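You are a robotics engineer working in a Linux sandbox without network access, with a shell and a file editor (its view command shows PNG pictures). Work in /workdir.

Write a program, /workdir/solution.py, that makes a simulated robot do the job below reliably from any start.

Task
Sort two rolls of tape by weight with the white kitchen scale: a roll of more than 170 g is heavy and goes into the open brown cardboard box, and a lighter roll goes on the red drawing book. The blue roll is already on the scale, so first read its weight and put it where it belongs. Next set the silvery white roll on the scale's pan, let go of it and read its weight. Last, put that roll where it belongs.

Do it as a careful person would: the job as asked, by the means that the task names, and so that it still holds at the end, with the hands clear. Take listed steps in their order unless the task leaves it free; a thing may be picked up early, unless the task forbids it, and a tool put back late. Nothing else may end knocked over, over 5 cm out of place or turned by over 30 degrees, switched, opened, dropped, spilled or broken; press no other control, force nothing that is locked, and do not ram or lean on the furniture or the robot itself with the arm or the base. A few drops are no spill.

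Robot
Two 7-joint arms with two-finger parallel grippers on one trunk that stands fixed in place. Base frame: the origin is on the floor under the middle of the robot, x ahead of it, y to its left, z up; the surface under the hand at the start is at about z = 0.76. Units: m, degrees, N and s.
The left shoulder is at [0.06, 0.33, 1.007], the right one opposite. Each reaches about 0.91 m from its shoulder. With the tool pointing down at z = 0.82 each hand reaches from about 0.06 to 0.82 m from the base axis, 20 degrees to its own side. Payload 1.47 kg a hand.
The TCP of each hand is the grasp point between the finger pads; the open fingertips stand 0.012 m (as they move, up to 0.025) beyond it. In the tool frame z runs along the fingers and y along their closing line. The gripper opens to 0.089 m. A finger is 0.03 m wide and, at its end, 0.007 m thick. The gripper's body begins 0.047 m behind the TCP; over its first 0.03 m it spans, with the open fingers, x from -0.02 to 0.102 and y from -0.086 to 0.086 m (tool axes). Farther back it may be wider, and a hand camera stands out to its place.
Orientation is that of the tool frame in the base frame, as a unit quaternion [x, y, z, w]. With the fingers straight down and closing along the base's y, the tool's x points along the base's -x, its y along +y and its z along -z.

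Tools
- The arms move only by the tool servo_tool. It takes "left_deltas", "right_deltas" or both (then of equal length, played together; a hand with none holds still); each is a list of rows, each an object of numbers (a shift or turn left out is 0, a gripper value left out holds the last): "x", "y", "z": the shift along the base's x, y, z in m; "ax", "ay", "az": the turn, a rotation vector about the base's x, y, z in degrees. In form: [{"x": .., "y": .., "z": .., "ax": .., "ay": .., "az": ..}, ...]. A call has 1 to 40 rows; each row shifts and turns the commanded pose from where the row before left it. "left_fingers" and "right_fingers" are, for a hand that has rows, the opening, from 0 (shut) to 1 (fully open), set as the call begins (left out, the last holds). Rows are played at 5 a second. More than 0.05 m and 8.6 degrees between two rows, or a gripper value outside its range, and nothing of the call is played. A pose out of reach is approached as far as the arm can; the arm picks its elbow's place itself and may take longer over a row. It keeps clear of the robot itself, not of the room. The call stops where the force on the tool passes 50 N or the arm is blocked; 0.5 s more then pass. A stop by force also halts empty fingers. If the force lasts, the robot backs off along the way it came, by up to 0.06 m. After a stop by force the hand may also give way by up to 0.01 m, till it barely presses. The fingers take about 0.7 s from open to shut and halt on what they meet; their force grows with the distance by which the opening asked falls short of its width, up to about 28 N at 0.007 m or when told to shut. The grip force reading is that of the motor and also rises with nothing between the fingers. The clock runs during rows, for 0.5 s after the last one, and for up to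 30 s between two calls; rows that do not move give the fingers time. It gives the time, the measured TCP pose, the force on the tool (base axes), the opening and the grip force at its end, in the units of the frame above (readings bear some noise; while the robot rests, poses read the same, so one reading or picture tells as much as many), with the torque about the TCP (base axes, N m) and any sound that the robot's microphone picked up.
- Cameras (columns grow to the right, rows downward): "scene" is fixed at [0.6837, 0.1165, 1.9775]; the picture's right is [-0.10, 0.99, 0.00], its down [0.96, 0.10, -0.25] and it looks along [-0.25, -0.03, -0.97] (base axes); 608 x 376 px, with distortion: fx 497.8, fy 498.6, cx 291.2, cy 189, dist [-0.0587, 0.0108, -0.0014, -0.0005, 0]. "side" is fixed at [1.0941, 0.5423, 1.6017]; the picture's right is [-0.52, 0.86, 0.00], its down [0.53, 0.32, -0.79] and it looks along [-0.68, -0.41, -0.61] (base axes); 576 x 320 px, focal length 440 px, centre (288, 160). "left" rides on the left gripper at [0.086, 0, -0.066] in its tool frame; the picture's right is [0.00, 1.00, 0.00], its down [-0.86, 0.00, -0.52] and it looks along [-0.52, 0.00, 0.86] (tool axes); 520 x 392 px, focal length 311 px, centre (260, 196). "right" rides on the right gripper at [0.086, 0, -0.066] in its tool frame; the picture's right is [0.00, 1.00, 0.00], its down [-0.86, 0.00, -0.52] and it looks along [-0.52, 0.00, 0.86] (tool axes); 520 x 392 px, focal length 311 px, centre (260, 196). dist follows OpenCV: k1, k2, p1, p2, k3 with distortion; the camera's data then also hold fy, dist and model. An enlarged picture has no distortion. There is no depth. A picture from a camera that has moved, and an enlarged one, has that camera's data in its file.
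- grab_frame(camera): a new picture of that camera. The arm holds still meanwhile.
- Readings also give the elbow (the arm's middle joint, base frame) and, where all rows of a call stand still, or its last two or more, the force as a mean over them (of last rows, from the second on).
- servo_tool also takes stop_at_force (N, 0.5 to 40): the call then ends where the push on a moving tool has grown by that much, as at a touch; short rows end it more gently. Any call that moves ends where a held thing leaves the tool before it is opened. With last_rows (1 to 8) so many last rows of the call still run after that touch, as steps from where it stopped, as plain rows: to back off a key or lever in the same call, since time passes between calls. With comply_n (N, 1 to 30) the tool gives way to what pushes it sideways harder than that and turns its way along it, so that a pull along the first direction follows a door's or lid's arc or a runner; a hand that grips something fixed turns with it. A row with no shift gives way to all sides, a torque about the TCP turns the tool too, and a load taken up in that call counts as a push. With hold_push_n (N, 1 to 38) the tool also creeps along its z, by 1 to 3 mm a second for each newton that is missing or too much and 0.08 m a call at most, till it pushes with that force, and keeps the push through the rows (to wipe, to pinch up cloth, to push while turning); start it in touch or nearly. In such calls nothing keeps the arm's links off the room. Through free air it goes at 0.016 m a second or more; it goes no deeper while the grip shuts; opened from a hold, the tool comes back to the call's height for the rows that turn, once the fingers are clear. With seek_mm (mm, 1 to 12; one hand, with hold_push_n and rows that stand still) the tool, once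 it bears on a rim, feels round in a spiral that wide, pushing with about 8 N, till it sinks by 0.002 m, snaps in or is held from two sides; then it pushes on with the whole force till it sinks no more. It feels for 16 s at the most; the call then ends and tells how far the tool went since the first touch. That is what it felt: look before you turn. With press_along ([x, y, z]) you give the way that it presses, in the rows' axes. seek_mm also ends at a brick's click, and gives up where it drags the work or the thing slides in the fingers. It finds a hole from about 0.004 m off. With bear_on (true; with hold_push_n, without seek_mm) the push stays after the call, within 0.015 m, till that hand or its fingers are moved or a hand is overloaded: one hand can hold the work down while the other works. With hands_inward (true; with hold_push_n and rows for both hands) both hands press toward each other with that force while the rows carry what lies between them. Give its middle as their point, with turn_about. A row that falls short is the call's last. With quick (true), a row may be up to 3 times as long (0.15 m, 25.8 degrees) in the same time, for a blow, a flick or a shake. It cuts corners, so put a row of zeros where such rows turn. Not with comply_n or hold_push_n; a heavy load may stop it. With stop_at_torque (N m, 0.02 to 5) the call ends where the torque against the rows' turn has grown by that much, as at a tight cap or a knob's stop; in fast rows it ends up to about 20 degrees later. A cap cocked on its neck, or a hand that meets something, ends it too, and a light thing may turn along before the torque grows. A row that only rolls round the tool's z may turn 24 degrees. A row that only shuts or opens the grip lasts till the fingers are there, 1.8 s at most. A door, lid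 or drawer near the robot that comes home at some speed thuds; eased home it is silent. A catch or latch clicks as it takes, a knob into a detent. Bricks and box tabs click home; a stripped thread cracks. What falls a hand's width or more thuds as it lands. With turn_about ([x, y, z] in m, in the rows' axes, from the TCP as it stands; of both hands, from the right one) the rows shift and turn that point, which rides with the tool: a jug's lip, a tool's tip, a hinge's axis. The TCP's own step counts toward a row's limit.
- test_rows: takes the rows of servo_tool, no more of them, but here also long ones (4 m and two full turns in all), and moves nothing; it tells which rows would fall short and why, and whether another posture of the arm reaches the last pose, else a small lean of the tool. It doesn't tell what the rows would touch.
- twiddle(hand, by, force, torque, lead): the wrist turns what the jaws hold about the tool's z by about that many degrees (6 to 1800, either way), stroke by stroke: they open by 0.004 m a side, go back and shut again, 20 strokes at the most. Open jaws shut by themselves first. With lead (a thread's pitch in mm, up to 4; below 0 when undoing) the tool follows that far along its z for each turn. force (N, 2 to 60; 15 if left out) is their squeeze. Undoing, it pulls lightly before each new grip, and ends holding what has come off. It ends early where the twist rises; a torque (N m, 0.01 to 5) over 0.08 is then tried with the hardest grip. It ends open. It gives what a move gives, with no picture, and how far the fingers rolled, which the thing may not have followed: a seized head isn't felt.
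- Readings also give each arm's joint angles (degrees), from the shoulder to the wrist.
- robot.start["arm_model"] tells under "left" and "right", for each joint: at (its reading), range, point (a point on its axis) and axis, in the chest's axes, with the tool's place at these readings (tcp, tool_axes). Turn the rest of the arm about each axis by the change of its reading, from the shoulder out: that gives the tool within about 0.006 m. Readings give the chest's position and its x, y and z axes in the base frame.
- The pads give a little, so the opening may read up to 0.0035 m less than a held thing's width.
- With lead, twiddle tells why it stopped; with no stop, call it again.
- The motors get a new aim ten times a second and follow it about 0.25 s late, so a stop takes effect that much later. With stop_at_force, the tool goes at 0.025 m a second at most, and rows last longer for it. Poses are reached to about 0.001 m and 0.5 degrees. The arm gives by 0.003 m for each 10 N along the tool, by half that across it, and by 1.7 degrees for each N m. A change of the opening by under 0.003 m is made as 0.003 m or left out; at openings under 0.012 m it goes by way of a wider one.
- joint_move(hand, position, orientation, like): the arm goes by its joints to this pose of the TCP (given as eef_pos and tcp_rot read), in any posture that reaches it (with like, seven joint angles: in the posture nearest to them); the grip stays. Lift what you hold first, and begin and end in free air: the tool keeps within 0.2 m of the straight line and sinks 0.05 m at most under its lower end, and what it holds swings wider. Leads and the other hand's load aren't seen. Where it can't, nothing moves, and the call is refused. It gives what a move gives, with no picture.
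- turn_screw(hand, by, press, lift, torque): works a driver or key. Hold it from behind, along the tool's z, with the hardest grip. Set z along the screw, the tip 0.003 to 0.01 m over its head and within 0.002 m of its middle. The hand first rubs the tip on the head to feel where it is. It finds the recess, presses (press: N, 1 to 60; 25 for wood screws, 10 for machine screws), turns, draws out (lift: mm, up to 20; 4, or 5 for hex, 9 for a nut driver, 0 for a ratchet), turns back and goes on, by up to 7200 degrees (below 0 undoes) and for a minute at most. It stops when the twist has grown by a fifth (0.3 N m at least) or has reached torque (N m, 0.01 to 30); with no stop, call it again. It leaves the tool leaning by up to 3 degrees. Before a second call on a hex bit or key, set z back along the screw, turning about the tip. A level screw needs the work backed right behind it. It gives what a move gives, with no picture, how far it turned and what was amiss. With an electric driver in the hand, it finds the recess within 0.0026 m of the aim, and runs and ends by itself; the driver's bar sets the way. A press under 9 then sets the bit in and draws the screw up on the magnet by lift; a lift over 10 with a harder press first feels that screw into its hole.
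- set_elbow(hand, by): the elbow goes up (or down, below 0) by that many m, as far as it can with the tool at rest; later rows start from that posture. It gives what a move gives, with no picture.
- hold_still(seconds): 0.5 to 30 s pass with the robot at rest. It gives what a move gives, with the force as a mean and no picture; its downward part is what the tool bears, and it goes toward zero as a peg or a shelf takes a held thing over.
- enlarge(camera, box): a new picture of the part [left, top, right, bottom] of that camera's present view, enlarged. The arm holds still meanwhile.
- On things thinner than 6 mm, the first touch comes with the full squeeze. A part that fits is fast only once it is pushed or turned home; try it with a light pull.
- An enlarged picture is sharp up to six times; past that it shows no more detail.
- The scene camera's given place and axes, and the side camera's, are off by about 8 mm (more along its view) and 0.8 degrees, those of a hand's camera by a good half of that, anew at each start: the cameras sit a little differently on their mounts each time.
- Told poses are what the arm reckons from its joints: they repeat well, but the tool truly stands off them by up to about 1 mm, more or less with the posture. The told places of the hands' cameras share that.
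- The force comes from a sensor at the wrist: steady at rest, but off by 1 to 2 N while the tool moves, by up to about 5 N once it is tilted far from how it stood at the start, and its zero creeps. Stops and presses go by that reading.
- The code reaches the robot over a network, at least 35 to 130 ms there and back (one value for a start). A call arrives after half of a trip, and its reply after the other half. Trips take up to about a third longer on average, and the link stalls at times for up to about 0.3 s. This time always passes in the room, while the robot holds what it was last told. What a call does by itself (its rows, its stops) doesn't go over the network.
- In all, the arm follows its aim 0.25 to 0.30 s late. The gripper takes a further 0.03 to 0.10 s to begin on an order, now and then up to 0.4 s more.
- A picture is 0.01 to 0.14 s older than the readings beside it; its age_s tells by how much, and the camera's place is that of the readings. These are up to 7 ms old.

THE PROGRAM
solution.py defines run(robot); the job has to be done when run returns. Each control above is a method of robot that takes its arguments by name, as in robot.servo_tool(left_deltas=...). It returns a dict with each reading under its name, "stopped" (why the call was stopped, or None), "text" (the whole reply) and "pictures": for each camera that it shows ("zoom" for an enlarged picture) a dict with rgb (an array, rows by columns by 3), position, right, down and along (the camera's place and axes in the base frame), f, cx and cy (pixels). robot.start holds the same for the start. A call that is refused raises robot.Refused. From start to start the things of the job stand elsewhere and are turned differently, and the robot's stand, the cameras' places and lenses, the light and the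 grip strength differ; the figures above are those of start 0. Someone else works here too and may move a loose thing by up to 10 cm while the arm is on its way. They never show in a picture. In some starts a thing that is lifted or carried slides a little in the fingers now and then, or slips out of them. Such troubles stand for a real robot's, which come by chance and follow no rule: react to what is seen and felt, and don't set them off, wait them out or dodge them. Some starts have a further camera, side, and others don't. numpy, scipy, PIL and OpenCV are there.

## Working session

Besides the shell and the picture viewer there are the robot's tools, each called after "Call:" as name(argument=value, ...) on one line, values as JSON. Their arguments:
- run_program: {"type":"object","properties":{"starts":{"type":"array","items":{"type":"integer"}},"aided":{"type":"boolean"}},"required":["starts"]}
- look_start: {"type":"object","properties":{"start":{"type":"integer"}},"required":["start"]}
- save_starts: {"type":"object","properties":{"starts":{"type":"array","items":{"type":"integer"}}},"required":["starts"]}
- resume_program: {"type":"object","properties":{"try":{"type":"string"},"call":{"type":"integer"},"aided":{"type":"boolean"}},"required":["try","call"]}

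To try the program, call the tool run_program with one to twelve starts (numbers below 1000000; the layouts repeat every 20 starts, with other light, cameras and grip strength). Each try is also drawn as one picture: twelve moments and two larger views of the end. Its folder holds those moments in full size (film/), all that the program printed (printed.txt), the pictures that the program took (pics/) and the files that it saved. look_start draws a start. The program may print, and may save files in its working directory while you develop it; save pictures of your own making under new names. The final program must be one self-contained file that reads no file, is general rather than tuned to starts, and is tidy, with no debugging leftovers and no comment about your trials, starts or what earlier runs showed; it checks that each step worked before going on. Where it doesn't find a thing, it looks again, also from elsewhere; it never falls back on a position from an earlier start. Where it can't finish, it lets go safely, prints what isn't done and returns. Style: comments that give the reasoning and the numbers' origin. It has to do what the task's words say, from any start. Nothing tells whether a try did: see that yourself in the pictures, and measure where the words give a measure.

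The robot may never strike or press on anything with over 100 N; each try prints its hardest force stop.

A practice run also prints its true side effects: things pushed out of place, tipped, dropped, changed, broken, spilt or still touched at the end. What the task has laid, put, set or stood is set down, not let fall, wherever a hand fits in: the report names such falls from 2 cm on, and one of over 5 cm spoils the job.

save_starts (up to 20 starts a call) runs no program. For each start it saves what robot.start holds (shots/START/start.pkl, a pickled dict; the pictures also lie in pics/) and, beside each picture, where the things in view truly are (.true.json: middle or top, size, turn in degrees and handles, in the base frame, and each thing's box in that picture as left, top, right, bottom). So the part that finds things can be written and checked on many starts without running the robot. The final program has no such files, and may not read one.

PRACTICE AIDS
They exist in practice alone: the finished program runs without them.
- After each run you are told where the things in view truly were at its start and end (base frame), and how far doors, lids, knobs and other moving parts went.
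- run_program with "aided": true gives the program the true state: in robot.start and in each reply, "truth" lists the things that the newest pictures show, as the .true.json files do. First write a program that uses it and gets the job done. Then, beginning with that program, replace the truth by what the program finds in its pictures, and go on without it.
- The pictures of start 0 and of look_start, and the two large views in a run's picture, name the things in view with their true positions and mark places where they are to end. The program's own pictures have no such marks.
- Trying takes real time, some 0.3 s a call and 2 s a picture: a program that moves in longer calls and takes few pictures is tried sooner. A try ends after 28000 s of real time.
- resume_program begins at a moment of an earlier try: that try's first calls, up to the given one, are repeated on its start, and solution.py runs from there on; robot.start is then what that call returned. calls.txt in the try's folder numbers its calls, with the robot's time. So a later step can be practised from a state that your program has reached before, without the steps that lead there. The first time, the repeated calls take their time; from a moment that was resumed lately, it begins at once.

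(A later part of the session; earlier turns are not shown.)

```bash
cd /workdir && ls && cat build.sh && wc -l src/* && cat src/a_see.py
```

```text
boxfit.py
build.sh
col.py
collect.py
drop_test.py
dv.py
ev.py
lib0.py
pics
rs.py
runs
sheet.py
shots
sm.sh
sol_dev.py
solution.py
src
stands.pkl
start0
t1.py
t10.py
t11.py
t12.py
t13.py
t2.py
t3.py
t4.py
t5.py
t6.py
t7.py
t8.py
t9.py
#!/bin/sh
cd /workdir; cat src/a_see.py src/b_move.py src/c_job.py > solution.py
if [ "$1" = final ]; then sed -i '/"DBG /d' solution.py
else cat >> solution.py <<'F'


def dbg(*a):
    with open("dbg.txt", "a") as f:
        print(*a, file=f)
F
fi
python -c "import runpy; runpy.run_path('solution.py')" && wc -l solution.py
  399 src/a_see.py
  139 src/b_move.py
  437 src/c_job.py
  975 total
from dataclasses import dataclass

import cv2
import numpy as np
from scipy import ndimage
from scipy.optimize import least_squares
from scipy.spatial.transform import Rotation

HEAVY_G = 170
TABLE = 0.76
UP = np.array([0.0, 0.0, 1.0])
# The part of the room that is searched: the table, as far as the hands reach.
AREA_X, AREA_Y = (0.15, 0.78), (-0.75, 0.75)


# ---------------------------------------------------------------- the things

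def turn(yaw):
    return Rotation.from_euler("z", yaw, degrees=True)


def circle(count):
    angle = np.linspace(0, 2 * np.pi, count, endpoint=False)
    return np.stack([np.cos(angle), np.sin(angle), 0 * angle], 1)


def rectangle(half, z, rounding=0.0):
    """Points round a level rectangle with rounded corners."""
    arc = circle(16 if rounding else 4) @ turn(1).as_matrix().T
    return np.sign(arc) * [half[0] - rounding, half[1] - rounding, 0] + rounding * arc + z * UP


@dataclass(frozen=True, eq=False)
class Stand:
    """A thing that a roll is put on or in. Its x runs along its longer side."""
    name: str
    colour: str
    half: tuple        # half length and half width of its top
    top: float
    floor: float       # the height at which a roll rests on it
    hull: np.ndarray   # points whose convex hull is its outline in any picture


@dataclass(frozen=True)
class Roll:
    name: str
    colour: str
    radius: float
    height: float
    step: float        # how much yellower than the tape its core looks

    @property
    def band(self):
        """Radius of the middle of the tape's face."""
        return (CORE + self.radius) / 2

    @property
    def wall(self):
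        return self.radius - BORE

    @property
    def grip_radius(self):
        """Radius of the wall's middle, where the TCP goes."""
        return (BORE + self.radius) / 2

    @property
    def depth(self):
        """How far down the wall the fingertips go: deep, yet 6 mm or more clear of its foot."""
        return 0.75 * self.height


# Sizes are those of the things themselves, as measured.
SCALE = Stand("scale", "white", (0.110, 0.085), TABLE + 0.018, TABLE + 0.018,
              np.vstack([rectangle((0.110, 0.085), TABLE + z, 0.018) for z in (0.004, 0.018)]))
BOOK = Stand("drawing book", "cover", (0.1375, 0.095), TABLE + 0.011, TABLE + 0.011,
             rectangle((0.1375, 0.095), TABLE + 0.011))
BOX = Stand("cardboard box", "cardboard", (0.175, 0.125), TABLE + 0.16, TABLE + 0.006,
            np.vstack([rectangle((0.175, 0.125), TABLE + z) for z in (0, 0.16)]
                      + [rectangle(half, TABLE + 0.06) for half in ((0.194, 0.121), (0.171, 0.1435))]))
BLUE = Roll("blue roll", "blue", 0.056, 0.025, 0.7)
SILVER = Roll("silvery roll", "silver", 0.0575, 0.048, 0.25)
PAN = np.array([0.018, 0, SCALE.top])        # middles, in the scale's own axes
DISPLAY = np.array([-0.088, 0, SCALE.top])
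TARE = np.array([-0.086, -0.055, SCALE.top])
BORE, CORE = 0.038, 0.041          # inner and outer radius of either roll's cardboard core


@dataclass
class Spot:
    """Where a stand is: the point on the floor under its middle, and its yaw in degrees."""
    at: np.ndarray
    yaw: float

    def world(self, points):
        return self.at + turn(self.yaw).apply(points)

    def local(self, points):
        return turn(-self.yaw).apply(points - self.at)


@dataclass
class Ring:
    """Where a roll is: the middle of its upper face, and that face's normal."""
    at: np.ndarray
    axis: np.ndarray

    @property
    def tilt(self):
        return angle_between(self.axis, UP)

    def spokes(self, count):
        return shortest_turn(UP, self.axis).apply(circle(count))


def unit(vector):
    return vector / np.linalg.norm(vector)


def angle_between(a, b):
    return np.degrees(np.arccos(np.clip(a @ b, -1, 1)))


def shortest_turn(a, b):
    return Rotation.from_quat([*np.cross(a, b), 1 + a @ b])


# ---------------------------------------------------------------- seeing

def ramp(value, low, high):
    return np.clip((value - low) / (high - low), 0, 1)


class Picture:
    """One camera picture as a pinhole view, with maps of how well each pixel fits a colour."""

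    def __init__(self, data):
        self.position = np.asarray(data["position"], float)
        self.axes = np.array([data["right"], data["down"], data["along"]], float)
        self.f = data["f"]
        self.centre = np.array([data["cx"], data["cy"]])
        rgb = np.ascontiguousarray(data["rgb"])
        if data.get("dist") is not None:
            lens = np.array([[self.f, 0, data["cx"]], [0, data["fy"], data["cy"]], [0, 0, 1]])
            rgb = cv2.undistort(rgb, lens, np.asarray(data["dist"], float))
        self.rgb = rgb.astype(np.float32)

        # Ratios of the channels hardly change with shade; the 8 keeps grain in the dark quiet.
        smooth = cv2.GaussianBlur(self.rgb, (0, 0), 0.7) + 8
        red, blue = (np.log(smooth[..., k] / smooth[..., 1]) for k in (0, 2))
        light = smooth.mean(2)
        # The brightest nearly grey pixels that aren't clipped show the camera's colour cast.
        pale = ((np.abs(red) < 0.2) & (np.abs(blue - 0.05) < 0.15) & (smooth.max(2) < 258)
                & (light > max(150, np.percentile(light, 90))))
        if pale.sum() > 500:
            red, blue = red - np.median(red[pale]), blue - np.median(blue[pale])
        # Typical (red, blue) values: table (-0.5, 0.3), blue tape (-0.3, 0.5), white (0, 0),
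        # cardboard (0.18, -0.27), the cover's red (0.7, 0) and its purple bands (0.2, 0.35).
        # The limits lie between them, with room for the cast where no white is in view.
        grey = ramp(np.abs(red - blue), 0.36, 0.24) * ramp(np.abs(red + blue), 0.4, 0.25)
        brown = ramp(-blue, 0.05, 0.15) * ramp(red - blue, 0.12, 0.24) * ramp(red, 0.7, 0.5)
        self.maps = {
            "white": grey * ramp(light, 100, 145),
            "silver": grey * ramp(light, 60, 100) * (1 - brown),
            "blue": ramp(blue - red, 0.25, 0.45) * ramp(red + blue, -0.2, 0.0),
            "cover": ramp(red + blue, 0.13, 0.28) * ramp(red, -0.05, 0.08),
            "cardboard": brown,
            "yellowness": -blue,
        }

    def pixel(self, points):
        """Columns and rows of points; those behind the camera land far outside."""
        seen = (points - self.position) @ self.axes.T
        return self.centre - 0.5 + self.f * seen[..., :2] / np.maximum(seen[..., 2:], 1e-3)

    def shows(self, points):
        pixel = self.pixel(points)
        return np.all((pixel >= 0) & (pixel <= np.array(self.rgb.shape[1::-1]) - 1), -1)

    def sample(self, image, points):
        pixel = np.moveaxis(self.pixel(points), -1, 0)
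        return ndimage.map_coordinates(image, pixel[::-1], order=1)


def grid(xs, ys, step, z):
    x, y = np.meshgrid(np.arange(*xs, step), np.arange(*ys, step), indexing="ij")
    return np.stack([x, y, np.full_like(x, z)], -1)


def peaks(score, count, apart):
    """Indices of the highest local maxima of a map."""
    found = np.argwhere((score == ndimage.maximum_filter(score, apart)) & (score > 0))
    return sorted(map(tuple, found), key=lambda index: -score[index])[:count]


def sharpened(image, blur):
    """An image less its blur. Summed inside an outline, only steps along the outline count."""
    return image - cv2.GaussianBlur(image, (0, 0), blur)


def silhouette(picture, stand, spot):
    """The stand's outline in the picture, and a mask of the pixels inside it."""
    outline = cv2.convexHull(np.clip(picture.pixel(spot.world(stand.hull)), -4000, 4000).astype(np.float32))
    mask = np.zeros(picture.rgb.shape[:2], np.uint8)
    return outline, cv2.fillConvexPoly(mask, np.round(outline * 16).astype(np.int32), 1, shift=4)


def fit_stand(picture, stand, spot, stages):
    """Moves a stand's outline onto the edge of its colour, in stages of (blur, step)."""
    def total(image, trial):
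        mask = silhouette(picture, stand, trial)[1]
        return cv2.mean(image, mask)[0] * cv2.countNonZero(mask)

    moves = np.vstack([np.zeros(3), np.eye(3), -np.eye(3)])
    for blur, step in stages:
        edges = sharpened(picture.maps[stand.colour], blur)
        for _ in range(12):
            # A turn of 3 degrees moves the outline about as far as a shift of 1 cm.
            trials = [Spot(spot.at + step * move * [1, 1, 0], spot.yaw + 300 * step * move[2]) for move in moves]
            best = np.argmax([total(edges, trial) for trial in trials])
            spot = trials[best]
            if best == 0:
                break
    return spot


def likeness(picture, stand, spot):
    """From 0 to 1: how well the stand's colour fills its outline, and ends all along it."""
    outline, mask = silhouette(picture, stand, spot)
    colour = picture.maps[stand.colour]
    inner, outer = (cv2.distanceTransform(part, cv2.DIST_L2, 3) for part in (mask, 1 - mask))
    bands = [(depth > 2) & (depth <= 6) for depth in (inner, outer)]
    # A part of an outline proves little: the corner of any red or white thing would fit it.
    if min(band.sum() for band in bands) <= 0.75 * 4 * cv2.arcLength(outline, True):
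        return 0
    return (colour[bands[0]].mean() - colour[bands[1]].mean()) * colour[mask > 0].mean()


def find_stand(picture, stand, last=None, least=0.35):
    """Gives the stand's Spot, or None. Its top is tried everywhere and at all yaws."""
    step = 0.006
    points = grid(AREA_X, AREA_Y, step, stand.top)
    edges = picture.sample(sharpened(picture.maps[stand.colour], 14), points)
    reach = step * np.ceil(np.hypot(*stand.half) / step)
    patch = grid(*[(-reach, reach + step / 2)] * 2, step, 0)
    yaws = np.arange(-90, 90, 10)
    shapes = [np.all(np.abs(patch @ turn(yaw).as_matrix())[..., :2] < stand.half, -1) for yaw in yaws]
    scores = np.array([cv2.filter2D(edges, -1, shape.astype(np.float32), borderType=cv2.BORDER_CONSTANT)
                       for shape in shapes])
    stages = ((14, 0.008), (7, 0.004), (4, 0.002), (4, 0.001))
    fits = [fit_stand(picture, stand, Spot(points[at] * [1, 1, 0], yaws[scores.argmax(0)[at]]), stages)
            for at in peaks(scores.max(0), 3, 15)]
    if last is not None:
        # From where it was last seen, the coarsest stage could only be led astray by a roll on it.
        fits.append(fit_stand(picture, stand, last, stages[1:]))
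    rated = [(likeness(picture, stand, spot), spot) for spot in fits if spot.at[0] < AREA_X[1] - 0.05]
    rating, spot = max(rated, key=lambda pair: pair[0], default=(0, None))
    dbg("DBG rating", stand.name, round(rating, 2))
    # The stand itself rates over 0.4, even with glare and a roll on it.
    return spot if rating > least else None


def fit_ring(picture, roll, ring):
    """Fits the circle where the cardboard core meets the tape, which shows on any background.

    Within 0.4 m the circle's size and shape tell height and tilt too; farther off they are kept.
    Gives (ring, the share of the circle that was found with the roll's colour round it).
    """
    # Yellowness falls from the core to the tape. Clipping it at the tape's own level removes
    # the colour cast and hides the further fall from silvery tape to the blue table.
    face = ring.at + ring.spokes(72) * roll.band
    weights = picture.sample(picture.maps[roll.colour], face) ** 2 + 1e-6
    level = np.average(picture.sample(picture.maps["yellowness"], face), weights=weights)
    core = ramp(picture.maps["yellowness"] - level, 0.05 * roll.step, 0.85 * roll.step)
    distance = np.linalg.norm(ring.at - picture.position)
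    free = distance < 0.4
    slack = max(0.0008, distance / picture.f)
    first, across = ring, ring.spokes(4)[:2]

    def posed(change):
        if not free:
            return Ring(first.at + change @ across, first.axis)
        return Ring(first.at + change[:3], unit(first.axis + change[3:] @ across / CORE))

    def misses(change, rays):
        trial = posed(change)
        depth = (trial.at - picture.position) @ trial.axis / (rays @ trial.axis)
        # Dividing by the depth keeps the fit from shrinking its misses by nearing the camera.
        return (np.linalg.norm(picture.position + rays * depth[:, None] - trial.at, axis=1) - CORE) / depth

    change = np.zeros(5 if free else 2)
    for window in (0.011, 0.007, 0.004, 0.003):
        spokes = ring.spokes(72)
        radii = CORE + np.arange(-window - 3 * slack, window + 3 * slack, slack / 4)
        points = ring.at + spokes[:, None] * radii[:, None]
        profile = picture.sample(core, points)
        # Steps are taken over three times the slack, about the width of a blurred edge.
        fall = ndimage.gaussian_filter1d(profile[:, :-12] - profile[:, 12:], 2, axis=1)
        good = (fall.max(1) > 0.2) & picture.shows(points).all(1)
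        if good.sum() < 18:
            return ring, 0.0
        rays = points[good, fall.argmax(1)[good] + 6] - picture.position
        # The weak pull to the first guess only settles what a part of a circle leaves open.
        change = least_squares(lambda c: np.r_[misses(c, rays), 0.03 * c], change,
                               loss="cauchy", f_scale=slack, x_scale=0.001).x
        ring = posed(change)
    tape = picture.sample(picture.maps[roll.colour], ring.at + spokes[good] * roll.band)
    return ring, np.sum((np.abs(misses(change, rays)) < 1.5 * slack) & (tape > 0.4)) / len(spokes)


def ring_guesses(picture, roll, axis, near):
    """The likeliest places for a roll with this axis: its colour all round a brown core."""
    xs, ys = (AREA_X, AREA_Y) if near is None else ((v - 0.14, v + 0.14) for v in near[:2])
    lean = np.hypot(*axis[:2])
    points = grid(xs, ys, 0.005, TABLE + 0.01 + roll.height * axis[2] + roll.radius * lean)
    spokes = Ring(UP, axis).spokes(16)
    core = cv2.dilate(picture.maps["cardboard"], np.ones((3, 3), np.uint8))

    def share(image, radius):
        return picture.sample(image, points[..., None, :] + radius * spokes).mean(-1)

    score = share(picture.maps[roll.colour], roll.band) ** 2 * share(core, BORE - 0.002)
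    return [(score[at], Ring(points[at], axis)) for at in peaks(score, 4, 9)]


def find_roll(picture, roll, near=None):
    """Gives the roll's Ring, or None. It is sought lying flat, then leaning ever more."""
    for lean, ways in ((0, 1), (30, 6), (60, 9), (90, 12)):
        axes = np.cos(np.radians(lean)) * UP + np.sin(np.radians(lean)) * circle(ways)
        guesses = [guess for axis in axes for guess in ring_guesses(picture, roll, axis, near)
                   if guess[1].axis @ unit(picture.position - guess[1].at) > 0.35]
        fits = [fit_ring(picture, roll, ring) for _, ring in sorted(guesses, key=lambda g: -g[0])[:4]]
        ring, share = max(fits, key=lambda fit: fit[1], default=(None, 0))
        if share > 0.55:
            return ring
    return None


def find_on_edge(picture, roll):
    """Gives the Ring of a roll that stands on edge, or None. From above it is a bar of its colour."""
    middle = (TABLE + roll.radius) * UP
    rim = roll.radius * circle(16)[:, [0, 2, 1]] + middle
    hull = np.vstack([rim + [0, end * roll.height / 2, 0] for end in (1, -1)])
    bar = Stand(roll.name, roll.colour, (roll.radius, roll.height / 2), middle[2], TABLE, hull)
    # It rates about 0.9; the book's white label, which is of like shape, under 0.6.
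    spot = find_stand(picture, bar, least=0.65)
    if spot is None:
        return None
    return Ring(spot.world(middle + [0, roll.height / 2, 0]), turn(spot.yaw).apply([0, 1, 0]))


# The display's type face, each glyph cropped and shrunk to 8 by 12 cells.
GLYPH_NAMES = "0123456789g"
GLYPH_SHEET = """
..+###.. ..+##... .++##+.. ..+##+.. ....+#+. .######. ..+##+.. +####### ..+##+.. .++##+.. .+###.##
.######. +####... .##++##. .##++##. ...+##+. +#+++++. .+#++##. +++++### .##++##. .##++#+. +##++###
+#+..+#+ ##.##... +#+..+#+ +#+..+#+ ...++#+. +#+..... +#+..++. .....+#+ +#+..+#+ +#+..+#+ ##+..+##
##+..+## +..##... .....+#+ .....+#+ ..+#+#+. +#+..... +#...... .....##. +#+..+#+ ##...+#+ ##....##
##+..+## ...##... .....+#+ .....+#. ..#+.#+. +#++#++. ##.+++.. ....+#+. .#+..+#. ##...+#+ ##....##
##....## ...##... ....+##. ...##+.. .++..#+. +##++##+ ##+####. ....#+.. .+####+. +#+..+## ##+..+##
##....## ...##... ...+##.. ...+##+. .#+..#+. +++..+#+ ##+..+#+ ...+#+.. .##++##. .####+## +##..###
##...+## ...##... ..+#+... .....+#+ ++...#+. ......## ##....## ...##... +#+..+#+ ..+++.#+ .####+##
##+..+## ...##... .+#+.... .+....## ######## ......## +#+...## ..+#+... ##....## .....+#+ ..++..##
+##..##+ ...##... +#+..... ##+..+## +++++#++ +#+..+#+ +#+..+#+ ..##+... +#+..+#+ +#+..+#+ .+...+##
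.######. +++##+++ ###+++++ +##++##+ .....#+. +##+###. .##++##. ..##.... +##++##+ .##+##+. +##++##+
..+##+.. ######## ######## .++###+. .....#+. .++##+.. ..+##++. ..##.... .++##++. ..+#++.. .+####+.
"""
GLYPHS = np.array([[".+#".index(cell) for cell in "".join(GLYPH_SHEET.split()[k::len(GLYPH_NAMES)])]
                   for k in range(len(GLYPH_NAMES))])


def display_patch(spot):
    """Points over the 60 by 24 mm display and a margin, 4 to the mm, laid out as its text reads."""
    patch = grid((-0.018, 0.018), (-0.038, 0.038), 0.00025, 0)[::-1, ::-1] + DISPLAY
    return spot.world(patch.reshape(-1, 3)).reshape(patch.shape)


def read_display(picture, spot):
    """Gives the grams that the scale at this spot shows, or None unless the whole text is clear."""
    image = picture.sample(picture.rgb[..., 1], display_patch(spot))
    middle = image[32:-32, 48:-48]
    paper, black = np.percentile(middle, (65, 2))
    if paper - black < 15:
        return None
    ink = ramp(image, paper, black)
    # Glyphs are 11 to 15 mm high; what touches the patch's edge is no part of the text.
    boxes = [(rows, columns) for rows, columns in ndimage.find_objects(ndimage.label(ink > 0.5)[0])
             if 35 < rows.stop - rows.start < 75 and 0 < columns.start and columns.stop < ink.shape[1]]
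    boxes.sort(key=lambda box: box[1].start)
    text = ""
    for box in boxes:
        cells = cv2.resize(ink[box], (8, 12), interpolation=cv2.INTER_AREA)
        likeness = np.corrcoef(cells.ravel(), GLYPHS)[0, 1:]
        second, best = np.sort(likeness)[-2:]
        text += GLYPH_NAMES[likeness.argmax()] if best > 0.8 and best - second > 0.05 else "?"
    if not (text.endswith("g") and text[:-1].isdigit()):
        return None
    # The text is centred, so a hidden leading digit would put it 5.5 mm to one side.
    off_centre = (boxes[0][1].start + boxes[-1][1].stop - ink.shape[1]) / 2 * 0.00025
    return int(text[:-1]) if abs(off_centre) < 0.004 else None
```

```bash
cd /workdir && cat src/b_move.py
```

```text
# ---------------------------------------------------------------- moving

DOWN = Rotation.from_quat([0, 1, 0, 0])
CAMERA = np.array([0.086, 0, -0.066])    # in the tool's axes
FULL_OPENING = 0.089
TIPS = 0.025                             # how far the fingertips reach beyond the TCP
CLEAR_HEIGHT = BOX.top + 0.07            # a TCP height at which an empty hand clears everything
TOUCH_N = 3                              # just over the force reading's error while moving


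class Mishap(Exception):
    """A step went wrong in a way that another try may mend."""


class Failure(Exception):
    """The job can't be finished."""


@dataclass
class Pose:
    """The TCP's place, the tool's yaw, and the direction from the fingers up to the wrist."""
    at: np.ndarray
    yaw: float
    axis: np.ndarray

    @property
    def rotation(self):
        return shortest_turn(UP, self.axis) * turn(self.yaw) * DOWN

    def at_height(self, z):
        return Pose(np.array([*self.at[:2], z]), self.yaw, self.axis)

    def backed(self, distance):
        return Pose(self.at + distance * self.axis, self.yaw, self.axis)

    def toward(self, other, share):
        return Pose(self.at + share * (other.at - self.at), self.yaw + share * (other.yaw - self.yaw),
                    unit(self.axis + share * (other.axis - self.axis)))

    def gap(self, other):
        """Metres and degrees to another pose."""
        return (np.linalg.norm(other.at - self.at),
                np.hypot(other.yaw - self.yaw, angle_between(self.axis, other.axis)))


def rows_through(poses, step):
    """Servo rows along straight lines from pose to pose, well within the 8.6 degrees of a row."""
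    path = poses[:1]
    for start, end in zip(poses, poses[1:]):
        metres, degrees = start.gap(end)
        count = int(np.ceil(max(metres / step, degrees / 7, 1)))
        path += [start.toward(end, (k + 1) / count) for k in range(count)]
    changes = [[*(b.at - a.at), *(b.rotation * a.rotation.inv()).as_rotvec(degrees=True)]
               for a, b in zip(path, path[1:])]
    return [dict(zip(("x", "y", "z", "ax", "ay", "az"), map(float, change))) for change in changes]


class Hand:
    """One arm with its gripper and camera."""

    def __init__(self, robot, name, side):
        self.robot, self.name, self.side = robot, name, side
        self.readings = robot.start
        self.shoulder = np.array([0.06, 0.33 * side])
        self.camera_shift = np.zeros(3)     # how far the camera sits off its told place, in tool axes
        # Out to its own side and high up, the arm is clear of the other one and of all views.
        self.rest = Pose(np.array([0.33, 0.47 * side, 1.2]), 60 * side, UP)

    @property
    def pose(self):
        rotation = Rotation.from_quat(self.readings[f"{self.name}_tcp_rot"])
        axis = -rotation.apply(UP)
        yaw = (shortest_turn(axis, UP) * rotation * DOWN.inv()).as_rotvec(degrees=True)[2]
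        # The yaw is counted within the wrist's range, so that no turn runs into the wrist's stop.
        yaw = self.side * ((self.side * yaw + 110) % 360 - 110)
        return Pose(np.array(self.readings[f"{self.name}_eef_pos"]), yaw, axis)

    @property
    def opening(self):
        return self.readings[f"{self.name}_opening"]

    def distance(self, point):
        return np.linalg.norm(point[:2] - self.shoulder)

    def yaw_at(self, point, twist=60):
        """The yaw over a point. The wrist's stop lies at a twist of about 0 from the arm's line."""
        dx, dy = point[:2] - self.shoulder
        return np.degrees(np.arctan2(dy, dx)) + self.side * twist

    def servo(self, rows, **options):
        """Plays rows and gives why they were stopped, or None."""
        for first in range(0, len(rows), 40):
            self.readings = self.robot.servo_tool(**{f"{self.name}_deltas": rows[first:first + 40]}, **options)
            dbg("DBG servo", self.name, self.readings["t"], np.round(self.pose.at, 3), round(self.pose.yaw), self.opening, self.readings[self.name + "_joint angles"], self.readings[self.name + "_elbow"], self.readings[self.name + "_ft_force"], self.readings["stopped"], [l for l in self.readings["text"].splitlines() if "sound" in l or "heard" in l])
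            if self.readings["stopped"]:
                break
        return self.readings["stopped"]

    def grip(self, opening):
        self.servo([{"x": 0}], **{f"{self.name}_fingers": opening / FULL_OPENING})

    def is_at(self, pose):
        metres, degrees = self.pose.gap(pose)
        return metres < 0.005 and degrees < 3

    def move(self, *poses, step=0.04):
        stopped = self.servo(rows_through([self.pose, *poses], step))
        if not self.is_at(poses[-1]):
            raise Mishap(f"the {self.name} hand fell short ({stopped or 'out of reach'})")

    def feel(self, pose, step):
        """Goes toward a pose, at 5 steps a second at most. Gives whether it touched something."""
        return bool(self.servo(rows_through([self.pose, pose], step), stop_at_force=TOUCH_N))

    def travel(self, goal):
        """Goes up, across over everything, and down."""
        if not self.is_at(goal):
            self.move(*(pose.at_height(max(CLEAR_HEIGHT, pose.at[2])) for pose in (self.pose, goal)), goal)

    def view(self, point, back, height, yaw):
        """The pose whose camera is so far back from a point and above it, and has it in clear view.

        That is 20 degrees off the tool's z: midway between the picture's top and the fingers.
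        """
        pitch = np.arctan2(back, height) - np.radians(20)
        pose = Pose(np.zeros(3), yaw, turn(yaw).apply([-np.sin(pitch), 0, np.cos(pitch)]))
        pose.at = point + turn(yaw).apply([-back, 0, height]) - pose.rotation.apply(CAMERA)
        return pose

    def corrected(self, data):
        return Picture({**data, "position": data["position"] + self.pose.rotation.apply(self.camera_shift)})

    def picture(self):
        return self.corrected(self.robot.grab_frame(camera=self.name)["pictures"][self.name])

    def enlarged(self, box):
        return self.corrected(self.robot.enlarge(camera=self.name, box=box)["pictures"]["zoom"])
```

```bash
cd /workdir && cat src/c_job.py
```

```text
# ---------------------------------------------------------------- the job

TRIES = 8
REACH = 0.67          # from the shoulder, seen from above, with the tool pointing down
WALL_OPENING = 0.062  # leaves 2 cm on either side of a roll's 2 cm wall
# Outlines in the tool's axes: the gripper's body with the camera, and the finger on the +y side.
BODY = grid((-0.045, 0.116), (-0.086, 0.087), 0.0053, 0).reshape(-1, 3)
FINGER = grid((-0.015, 0.016), (WALL_OPENING / 2, WALL_OPENING / 2 + 0.016), 0.015, 0).reshape(-1, 3)


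def outside(points, half):
    """How far points lie outside a rectangle round the origin; below 0 inside."""
    beyond = np.abs(points[..., :2]) - half
    return np.linalg.norm(np.maximum(beyond, 0), axis=-1) + np.minimum(beyond.max(-1), 0)


def apart(a, b):
    return np.linalg.norm((a - b)[..., :2], axis=-1)


def wall_grip(roll, ring, side, yaw):
    """The pose with one finger in the bore and the other, on this side of the tool, outside."""
    pose = Pose(ring.at, yaw, ring.axis)
    pose.at = ring.at + pose.rotation.apply([0, side * roll.grip_radius, roll.depth - TIPS])
    return pose


@dataclass
class Stance:
    """How a hand holds a roll at one end of its way."""
    hand: Hand
    side: int
    ring: Ring
    yaw: float
    merit: float


class Job:
    def __init__(self, robot):
        self.robot = robot
        self.left, self.right = self.hands = Hand(robot, "left", 1), Hand(robot, "right", -1)
        self.places = {}     # the Spot or Ring where each thing was last seen
        self.fallen = set()  # rolls that have slipped out, and so may lie any way up
        self.active = self.left
        self.holder = None   # the hand that is shut on a roll

    # ---- looking

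    def use(self, hand):
        """Makes room for a hand."""
        other = self.left if hand is self.right else self.right
        other.travel(other.rest)
        self.active = hand
        return hand

    def look(self, hand, point, back, height, yaw):
        try:
            self.use(hand).travel(hand.view(point, back, height, yaw))
        except Mishap as mishap:
            print(f"Looking from where the hand is, as {mishap}.")
        return hand.picture()

    def hand_for(self, point):
        """The hand that is already at work if it reaches with ease, else the nearer one."""
        if self.active.distance(point) < REACH - 0.07:
            return self.active
        return min(self.hands, key=lambda hand: hand.distance(point))

    def look_down(self, point, height, twist):
        hand = self.hand_for(point)
        return self.look(hand, point, 0.2 * height, height, hand.yaw_at(point, twist))

    def overviews(self):
        """Pictures of the whole table: by each hand, by the fixed cameras, then from other sides."""
        for hand in self.hands:
            yield self.look(hand, np.array([0.39, 0.27 * hand.side, TABLE]), 0.11, 0.6, 10 * hand.side)
        self.use(self.left)
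        for camera in ("scene", "side"):
            if camera in self.robot.start["pictures"]:
                yield Picture(self.robot.grab_frame(camera=camera)["pictures"][camera])
        for hand in self.hands:
            for y, back, yaw in ((0.45, 0.05, 40), (0.3, 0.05, 100), (0.1, 0.05, 60), (0.1, 0.2, 0), (0.3, 0.2, 130)):
                yield self.look(hand, np.array([0.45, y * hand.side, TABLE]), back, 0.45, yaw * hand.side)

    def note(self, picture, thing):
        """Notes where the picture shows a thing, and gives whether it does."""
        if isinstance(thing, Roll):
            place = find_roll(picture, thing)
            if place is None and thing in self.fallen:
                place = find_on_edge(picture, thing)
        else:
            place = find_stand(picture, thing, self.places.get(thing))
        if place is not None:
            self.places[thing] = place
        dbg("DBG note", thing.name, place and np.round(place.at, 3), place and round(getattr(place, "tilt", None) or getattr(place, "yaw", 0), 1))
        return place is not None

    def search(self, *things):
        for picture in self.overviews():
            things = [thing for thing in things if not self.note(picture, thing)]
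            if not things:
                return
        raise Failure("can't find the " + " or the ".join(thing.name for thing in things))

    def locate(self, thing):
        """Looks straight at a thing, from as near as shows it whole; searches if it has gone."""
        height = 0.26 if isinstance(thing, Roll) else 0.39 + thing.top - TABLE
        for twist in (60, 60, 20, 100):
            expected = np.array([*self.places[thing].at[:2], TABLE + 0.03])
            if not self.note(self.look_down(expected, height, twist), thing):
                self.search(thing)
            elif apart(self.places[thing].at, expected) < 0.05:
                return self.places[thing]
        raise Failure(f"can't get a clear view of the {thing.name}")

    def support(self, point):
        """The stand under a point, or None for the bare table."""
        for stand in (BOX, SCALE, BOOK):
            if outside(self.places[stand].local(point), stand.half) < 0:
                return stand
        return None

    def floor(self, point):
        stand = self.support(point)
        return stand.floor if stand else TABLE

    def calibrate(self, hand, roll):
        """Finds how far the hand's camera sits off its told place (up to 15 mm).

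        That error turns with the tool, while a flat roll stays where it is, at a known height.
        """
        for _ in range(2):
            point, equations, seen = self.places[roll].at, [], []
            for twist in (105, 65, 25):
                picture = self.look(hand, point, 0.05, 0.24, hand.yaw_at(point, twist))
                if self.note(picture, roll) and self.places[roll].tilt < 4:
                    ring = self.places[roll]
                    equations.append(np.hstack([np.eye(3)[:, :2], -hand.pose.rotation.as_matrix()]))
                    seen.append(ring.at - self.lying_at(roll, ring.at).at * UP)
            if len(seen) == 3:
                solution, misfit = np.linalg.lstsq(np.vstack(equations), np.hstack(seen), rcond=None)[:2]
                dbg("DBG calib", hand.name, np.round(solution[2:] * 1000, 1), np.round(np.sqrt(misfit) * 1000, 1))
                # A larger misfit means that the roll was moved between two views.
                if misfit[0] < 0.004 ** 2:
                    hand.camera_shift += solution[2:]
                    return
        # Without it the grasp and the places still have room enough, only less to spare.

    # ---- weighing

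    def weigh(self, roll):
        """Reads the roll's weight. Views are at a slant, as the display glares from straight above."""
        for hand, back, yaw in ((self.right, 0.115, 0), (self.right, 0.17, -20), (self.left, 0.12, 10),
                                (self.right, 0.06, -45), (self.left, 0.06, 45), (self.right, 0.115, 0)):
            picture = self.look(hand, self.places[SCALE].world(DISPLAY), back, 0.25, yaw)
            if self.note(picture, SCALE) and self.note(picture, roll) and self.lies_at(roll, SCALE, PAN):
                grams = self.steady_reading(hand, picture)
                if grams is not None:
                    print(f"The {roll.name} weighs {grams} g.")
                    return grams
            elif not self.confirm(roll, SCALE, PAN):
                self.put(roll, SCALE, PAN)
        raise Failure(f"can't read the weight of the {roll.name}")

    def steady_reading(self, hand, picture):
        """The weight once two readings a second apart agree, or None."""
        pixels = picture.pixel(display_patch(self.places[SCALE]).reshape(-1, 3))
        size = picture.rgb.shape[1::-1]
        box = [int(v) for v in np.clip([pixels.min(0) - 15, pixels.max(0) + 15], 0, size).ravel()]
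        last = None
        for _ in range(4):
            grams = read_display(hand.enlarged(box), self.places[SCALE])
            if grams and last and abs(grams - last) <= 2 and (grams > HEAVY_G) == (last > HEAVY_G):
                return grams
            last = grams
            self.robot.hold_still(seconds=1)
        return None

    # ---- choosing how to hold a roll

    def lying_at(self, roll, point):
        """The Ring of a roll that lies flat at this point, on whatever is there."""
        return Ring(np.array([*point[:2], self.floor(point) + roll.height]), UP)

    def seat(self, roll):
        """The roll's Ring as last seen. If it lies flat, its height is known better than seen."""
        ring = self.places[roll]
        return self.lying_at(roll, ring.at) if ring.tilt < 4 else ring

    def room(self, roll, ring, pose, side):
        """The gap round a hand that has its fingers astride the wall of the roll."""
        body = pose.at + pose.rotation.apply(BODY)
        finger = pose.at + pose.rotation.apply(FINGER * [1, side, 1])
        under, box = self.support(ring.at), self.places[BOX]
        if under is BOX:
            return -outside(box.local(body), BOX.half).max() - 0.005
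        # The box's flaps hang out by 2 cm. Other tall things may stand close to the stands'
        # outer sides, so the table counts as free only across the width that these take up.
        span = np.hstack([self.places[stand].world(stand.hull)[:, 1] for stand in (BOX, SCALE, BOOK)])
        gaps = [outside(box.local(body), BOX.half).min() - 0.02,
                body[:, 1].min() - span.min() + 0.015, span.max() - body[:, 1].max() + 0.015]
        # Low things matter to the outer finger alone.
        gaps += [outside(self.places[stand].local(finger), stand.half).min() + 0.01
                 for stand in (SCALE, BOOK) if stand is not under]
        gaps += [apart(finger, self.places[other].at).min() - other.radius
                 for other in (BLUE, SILVER) if other is not roll]
        gaps.append(apart(finger, self.places[SCALE].world(TARE)).min() - 0.015)
        return min(gaps)

    def stance(self, hand, roll, rings, side):
        """The best way to hold the roll at one of these Rings, of which the first is preferred.

        Room and spare reach count up to 3.5 cm. Beyond that the small terms decide: an easy
        twist of the wrist, a short reach, and the upper side of a roll that leans.
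        """
        options = []
        for ring in rings:
            for twist in range(15, 166, 10):
                yaw = hand.yaw_at(ring.at, twist)
                pose = wall_grip(roll, ring, side, yaw)
                distance = hand.distance(pose.at)
                merit = (min(self.room(roll, ring, pose, side), REACH - distance, 0.035)
                         - 0.00005 * abs(twist - 60) - 0.01 * distance - 0.1 * apart(ring.at, rings[0].at)
                         + 0.3 * (pose.backed(roll.depth - TIPS).at[2] - ring.at[2]))
                options.append(Stance(hand, side, ring, yaw, merit))
        return max(options, key=lambda option: option.merit)

    def plan(self, roll, stand, place):
        """The stances for taking the roll and for putting it, with one hand and one grip."""
        # In the box the roll may lie up to 3 cm off its middle line, to make room for the hand.
        shifts = (0, -0.015, 0.015, -0.03, 0.03) if stand is BOX else (0,)
        goals = [self.lying_at(roll, self.places[stand].world(place + [0, shift, 0])) for shift in shifts]
        plans = [[self.stance(hand, roll, rings, side) for rings in ([self.seat(roll)], goals)]
                 for hand in self.hands for side in (1, -1)]
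        # The tighter end of the way counts three times as much as the other.
        return max(plans, key=lambda plan: np.sort([stance.merit for stance in plan]) @ [3, 1])

    # ---- handling

    def check_unmoved(self, hand, roll, within):
        """Looks from where the hand is, and notes the roll's place anew."""
        picture, before = hand.picture(), self.places[roll]
        ring, share = fit_ring(picture, roll, before)
        # From close by the fingers hide up to half of the circle.
        if share < 0.35:
            ring = find_roll(picture, roll, before.at)
        dbg("DBG unmoved", round(share, 2), ring and np.round((ring.at - before.at) * 1000), ring and round(ring.tilt, 1))
        self.places[roll] = ring or before
        if ring is None or apart(ring.at, before.at) > within:
            raise Mishap(f"the {roll.name} isn't where it was")

    def pick(self, roll, stance):
        """Grips the roll's wall, looking twice on the way down in case it is moved meanwhile."""
        hand = self.use(stance.hand)
        hand.travel(wall_grip(roll, self.seat(roll), stance.side, stance.yaw).backed(0.13))
        self.check_unmoved(hand, roll, 0.015)
        pose = wall_grip(roll, self.seat(roll), stance.side, stance.yaw)
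        if hand.feel(pose.backed(roll.depth + 0.015), 0.005):
            raise Mishap(f"something is in the way above the {roll.name}")
        self.check_unmoved(hand, roll, 0.008)
        hand.grip(WALL_OPENING)
        if hand.feel(pose, 0.003):
            if hand.pose.gap(pose)[0] > roll.depth / 2:
                raise Mishap(f"the fingers met something at the {roll.name}")
            # They are deep enough, but reach 6 mm farther as they shut.
            hand.move(hand.pose.backed(0.007))
        hand.grip(0)
        self.holder = hand
        self.check_grip(roll)

    def check_grip(self, roll):
        dbg("DBG grip", self.holder.opening, self.holder.readings["t"])
        if abs(self.holder.opening - roll.wall) > 0.009:
            raise Mishap(f"the {roll.name} isn't in the fingers")

    def set_down(self, roll, stance):
        """Carries the held roll over, lowers it till it is felt to rest, and only then lets go."""
        hand, pose = stance.hand, wall_grip(roll, stance.ring, stance.side, stance.yaw)
        # It goes no higher than it must: 4 cm over a roll on the scale, or over the box if near it.
        way = self.places[BOX].local(np.linspace(hand.pose.at, pose.at, 20))
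        highest = BOX.top if outside(way, BOX.half).min() < 0.13 else SCALE.top + SILVER.height
        level = highest + 0.04 + roll.height - roll.depth + TIPS
        hand.move(hand.pose.at_height(level), step=0.025)
        self.check_grip(roll)
        hand.move(pose.at_height(level), step=0.03)
        self.check_grip(roll)
        # The last part is slow, since a stop comes 0.25 s late. The height is found by touch,
        # as the roll may have slid down in the fingers, at most by their depth in it.
        touched = hand.feel(pose.backed(0.015), 0.005) or hand.feel(pose.backed(-0.025), 0.0015)
        self.check_grip(roll)
        dbg("DBG touch", round((hand.pose.at[2] - pose.at[2]) * 1000, 1), hand.readings[hand.name + "_ft_force"])
        if not touched or hand.pose.at[2] > pose.at[2] + roll.depth:
            raise Mishap(f"the {roll.name} found no rest at the right height")
        self.places[roll] = stance.ring
        self.release()

    def release(self):
        """Opens just clear of the wall and draws the fingers straight out of the roll."""
        hand, self.holder = self.holder, None
        hand.grip(0.048)
        hand.move(hand.pose.backed(0.07), step=0.02)
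        hand.grip(FULL_OPENING)

    def lay_flat(self, roll):
        """Tips a roll that stands on edge, or draws one that leans steeply off what it leans on."""
        ring, box = self.places[roll], self.places[BOX]
        point, way = ring.at, unit(ring.axis * [1, 1, 0])
        on_edge = ring.tilt > 70
        if on_edge:
            # Either face may go down, so it is tipped away from the box's wall.
            point = ring.at - ring.axis * roll.height / 2
            way = max((way, -way), key=lambda w: abs(outside(box.local(point + 0.01 * w), BOX.half)))
        hand = self.use(self.hand_for(point))
        poses = [Pose(point, hand.yaw_at(point, twist), UP) for twist in range(15, 166, 10)]
        pose = max(poses, key=lambda pose: self.room(roll, ring, pose, 1))
        hand.travel(pose.at_height(CLEAR_HEIGHT))
        hand.grip(0)
        touched = hand.feel(pose.backed(TIPS - 0.02), 0.004)
        start = hand.pose
        end = Pose(start.at + 0.065 * way, start.yaw, UP)
        dbg("DBG layflat", on_edge, touched, start.at, way)
        if not on_edge:
            # The fingertips are in the bore and pull its lower side out.
            hand.move(start.backed(0.004))
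            hand.servo(rows_through([hand.pose, end.backed(0.004)], 0.004), stop_at_force=2 * TOUCH_N)
        elif touched:
            # Friction on its top takes it over: it tips once that has gone by its width.
            hand.servo(rows_through([start, end], 0.006), hold_push_n=TOUCH_N + 1)
        self.recover()

    def holds(self):
        return self.holder is not None and self.holder.opening > 0.008

    def recover(self):
        """Leaves both hands empty, open and above everything. A held roll is first set down."""
        if self.holds():
            self.holder.feel(self.holder.pose.at_height(TABLE), 0.004)
        if self.holder:
            self.release()
        for hand in self.hands:
            if hand.pose.at[2] < CLEAR_HEIGHT:
                hand.move(hand.pose.at_height(CLEAR_HEIGHT), step=0.03)
            if hand.opening < 0.08:
                hand.grip(FULL_OPENING)

    def transfer(self, roll, stand, place):
        """One go at taking the roll to a place, which is given in the stand's own axes."""
        self.locate(stand)
        # Up to 25 degrees, as on the edge of the scale, the hand can lean along with the roll.
        if self.locate(roll).tilt > 25:
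            self.locate(BOX)
            self.lay_flat(roll)
            raise Mishap(f"the {roll.name} had to be laid flat first")
        taking, putting = self.plan(roll, stand, place)
        dbg("DBG plan", taking.hand.name, taking.side, round(taking.merit, 3), round(taking.yaw), round(putting.merit, 3), round(putting.yaw))
        self.pick(roll, taking)
        try:
            self.set_down(roll, putting)
        except Mishap:
            # With the roll in the camera's way nothing can be found anew, so it goes back first.
            if self.holds():
                self.set_down(roll, taking)
            raise

    def lies_at(self, roll, stand, place):
        """Whether the roll, as last seen, lies flat and wholly on or in the stand."""
        ring = self.places[roll]
        where = self.places[stand].local(ring.at)
        if stand is SCALE:
            # Farther off the pan's middle it would begin to hide the display.
            return ring.tilt < 5 and apart(where, place) < 0.025
        return ring.tilt < 5 and outside(where, stand.half) < 0.01 - roll.radius

    def put(self, roll, stand, place):
        for _ in range(TRIES):
            try:
                self.transfer(roll, stand, place)
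                if self.confirm(roll, stand, place):
                    return
                print(f"The {roll.name} doesn't lie as it should; trying again.")
            except Mishap as mishap:
                print(f"Trying again, as {mishap}.")
                if self.holder and not self.holds():
                    self.fallen.add(roll)
                    self.places[roll] = self.lying_at(roll, self.holder.pose.at)
                self.recover()
        raise Failure(f"can't get the {roll.name} to the {stand.name}")

    def confirm(self, roll, stand, place):
        self.locate(roll)
        self.locate(stand)
        return self.lies_at(roll, stand, place)

    def sort(self, undone):
        """Does the job, striking each step off the list when it is checked."""
        self.search(SCALE, BOOK, BOX, BLUE, SILVER)
        blue_home = BOX if self.weigh(BLUE) > HEAVY_G else BOOK
        undone.pop(0)
        for hand in (self.left, self.right):
            self.calibrate(hand, BLUE)
        goals = {BLUE: (blue_home, np.zeros(3))}
        self.put(BLUE, *goals[BLUE])
        undone.pop(0)
        self.put(SILVER, SCALE, PAN)
        silver_home = BOX if self.weigh(SILVER) > HEAVY_G else BOOK
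        undone.pop(0)
        goals[SILVER] = (silver_home, np.zeros(3))
        if silver_home is blue_home:
            # Side by side, with 2 cm between them, both just fit on the book.
            aside = np.array([0.068, 0, 0])
            goals = {BLUE: (blue_home, aside), SILVER: (silver_home, -aside)}
            self.put(BLUE, *goals[BLUE])
        self.put(SILVER, *goals[SILVER])
        undone.pop(0)
        # The blue roll has been out of sight for a while.
        if not self.confirm(BLUE, *goals[BLUE]):
            self.put(BLUE, *goals[BLUE])
        undone.pop(0)
        for hand in self.hands:
            hand.travel(hand.rest)


def run(robot):
    job = Job(robot)
    undone = ["weigh the blue roll", "put the blue roll away", "weigh the silvery roll",
              "put the silvery roll away", "check the result"]
    try:
        job.sort(undone)
        print("Both rolls are sorted.")
    except (Failure, Mishap, robot.Refused) as trouble:
        print(f"Stopped: {trouble}. Not done: {', '.join(undone) or 'park the hands'}.")
        try:
            job.recover()
        except (Mishap, robot.Refused) as further:
            print(f"The hands may not be clear: {further}.")
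```

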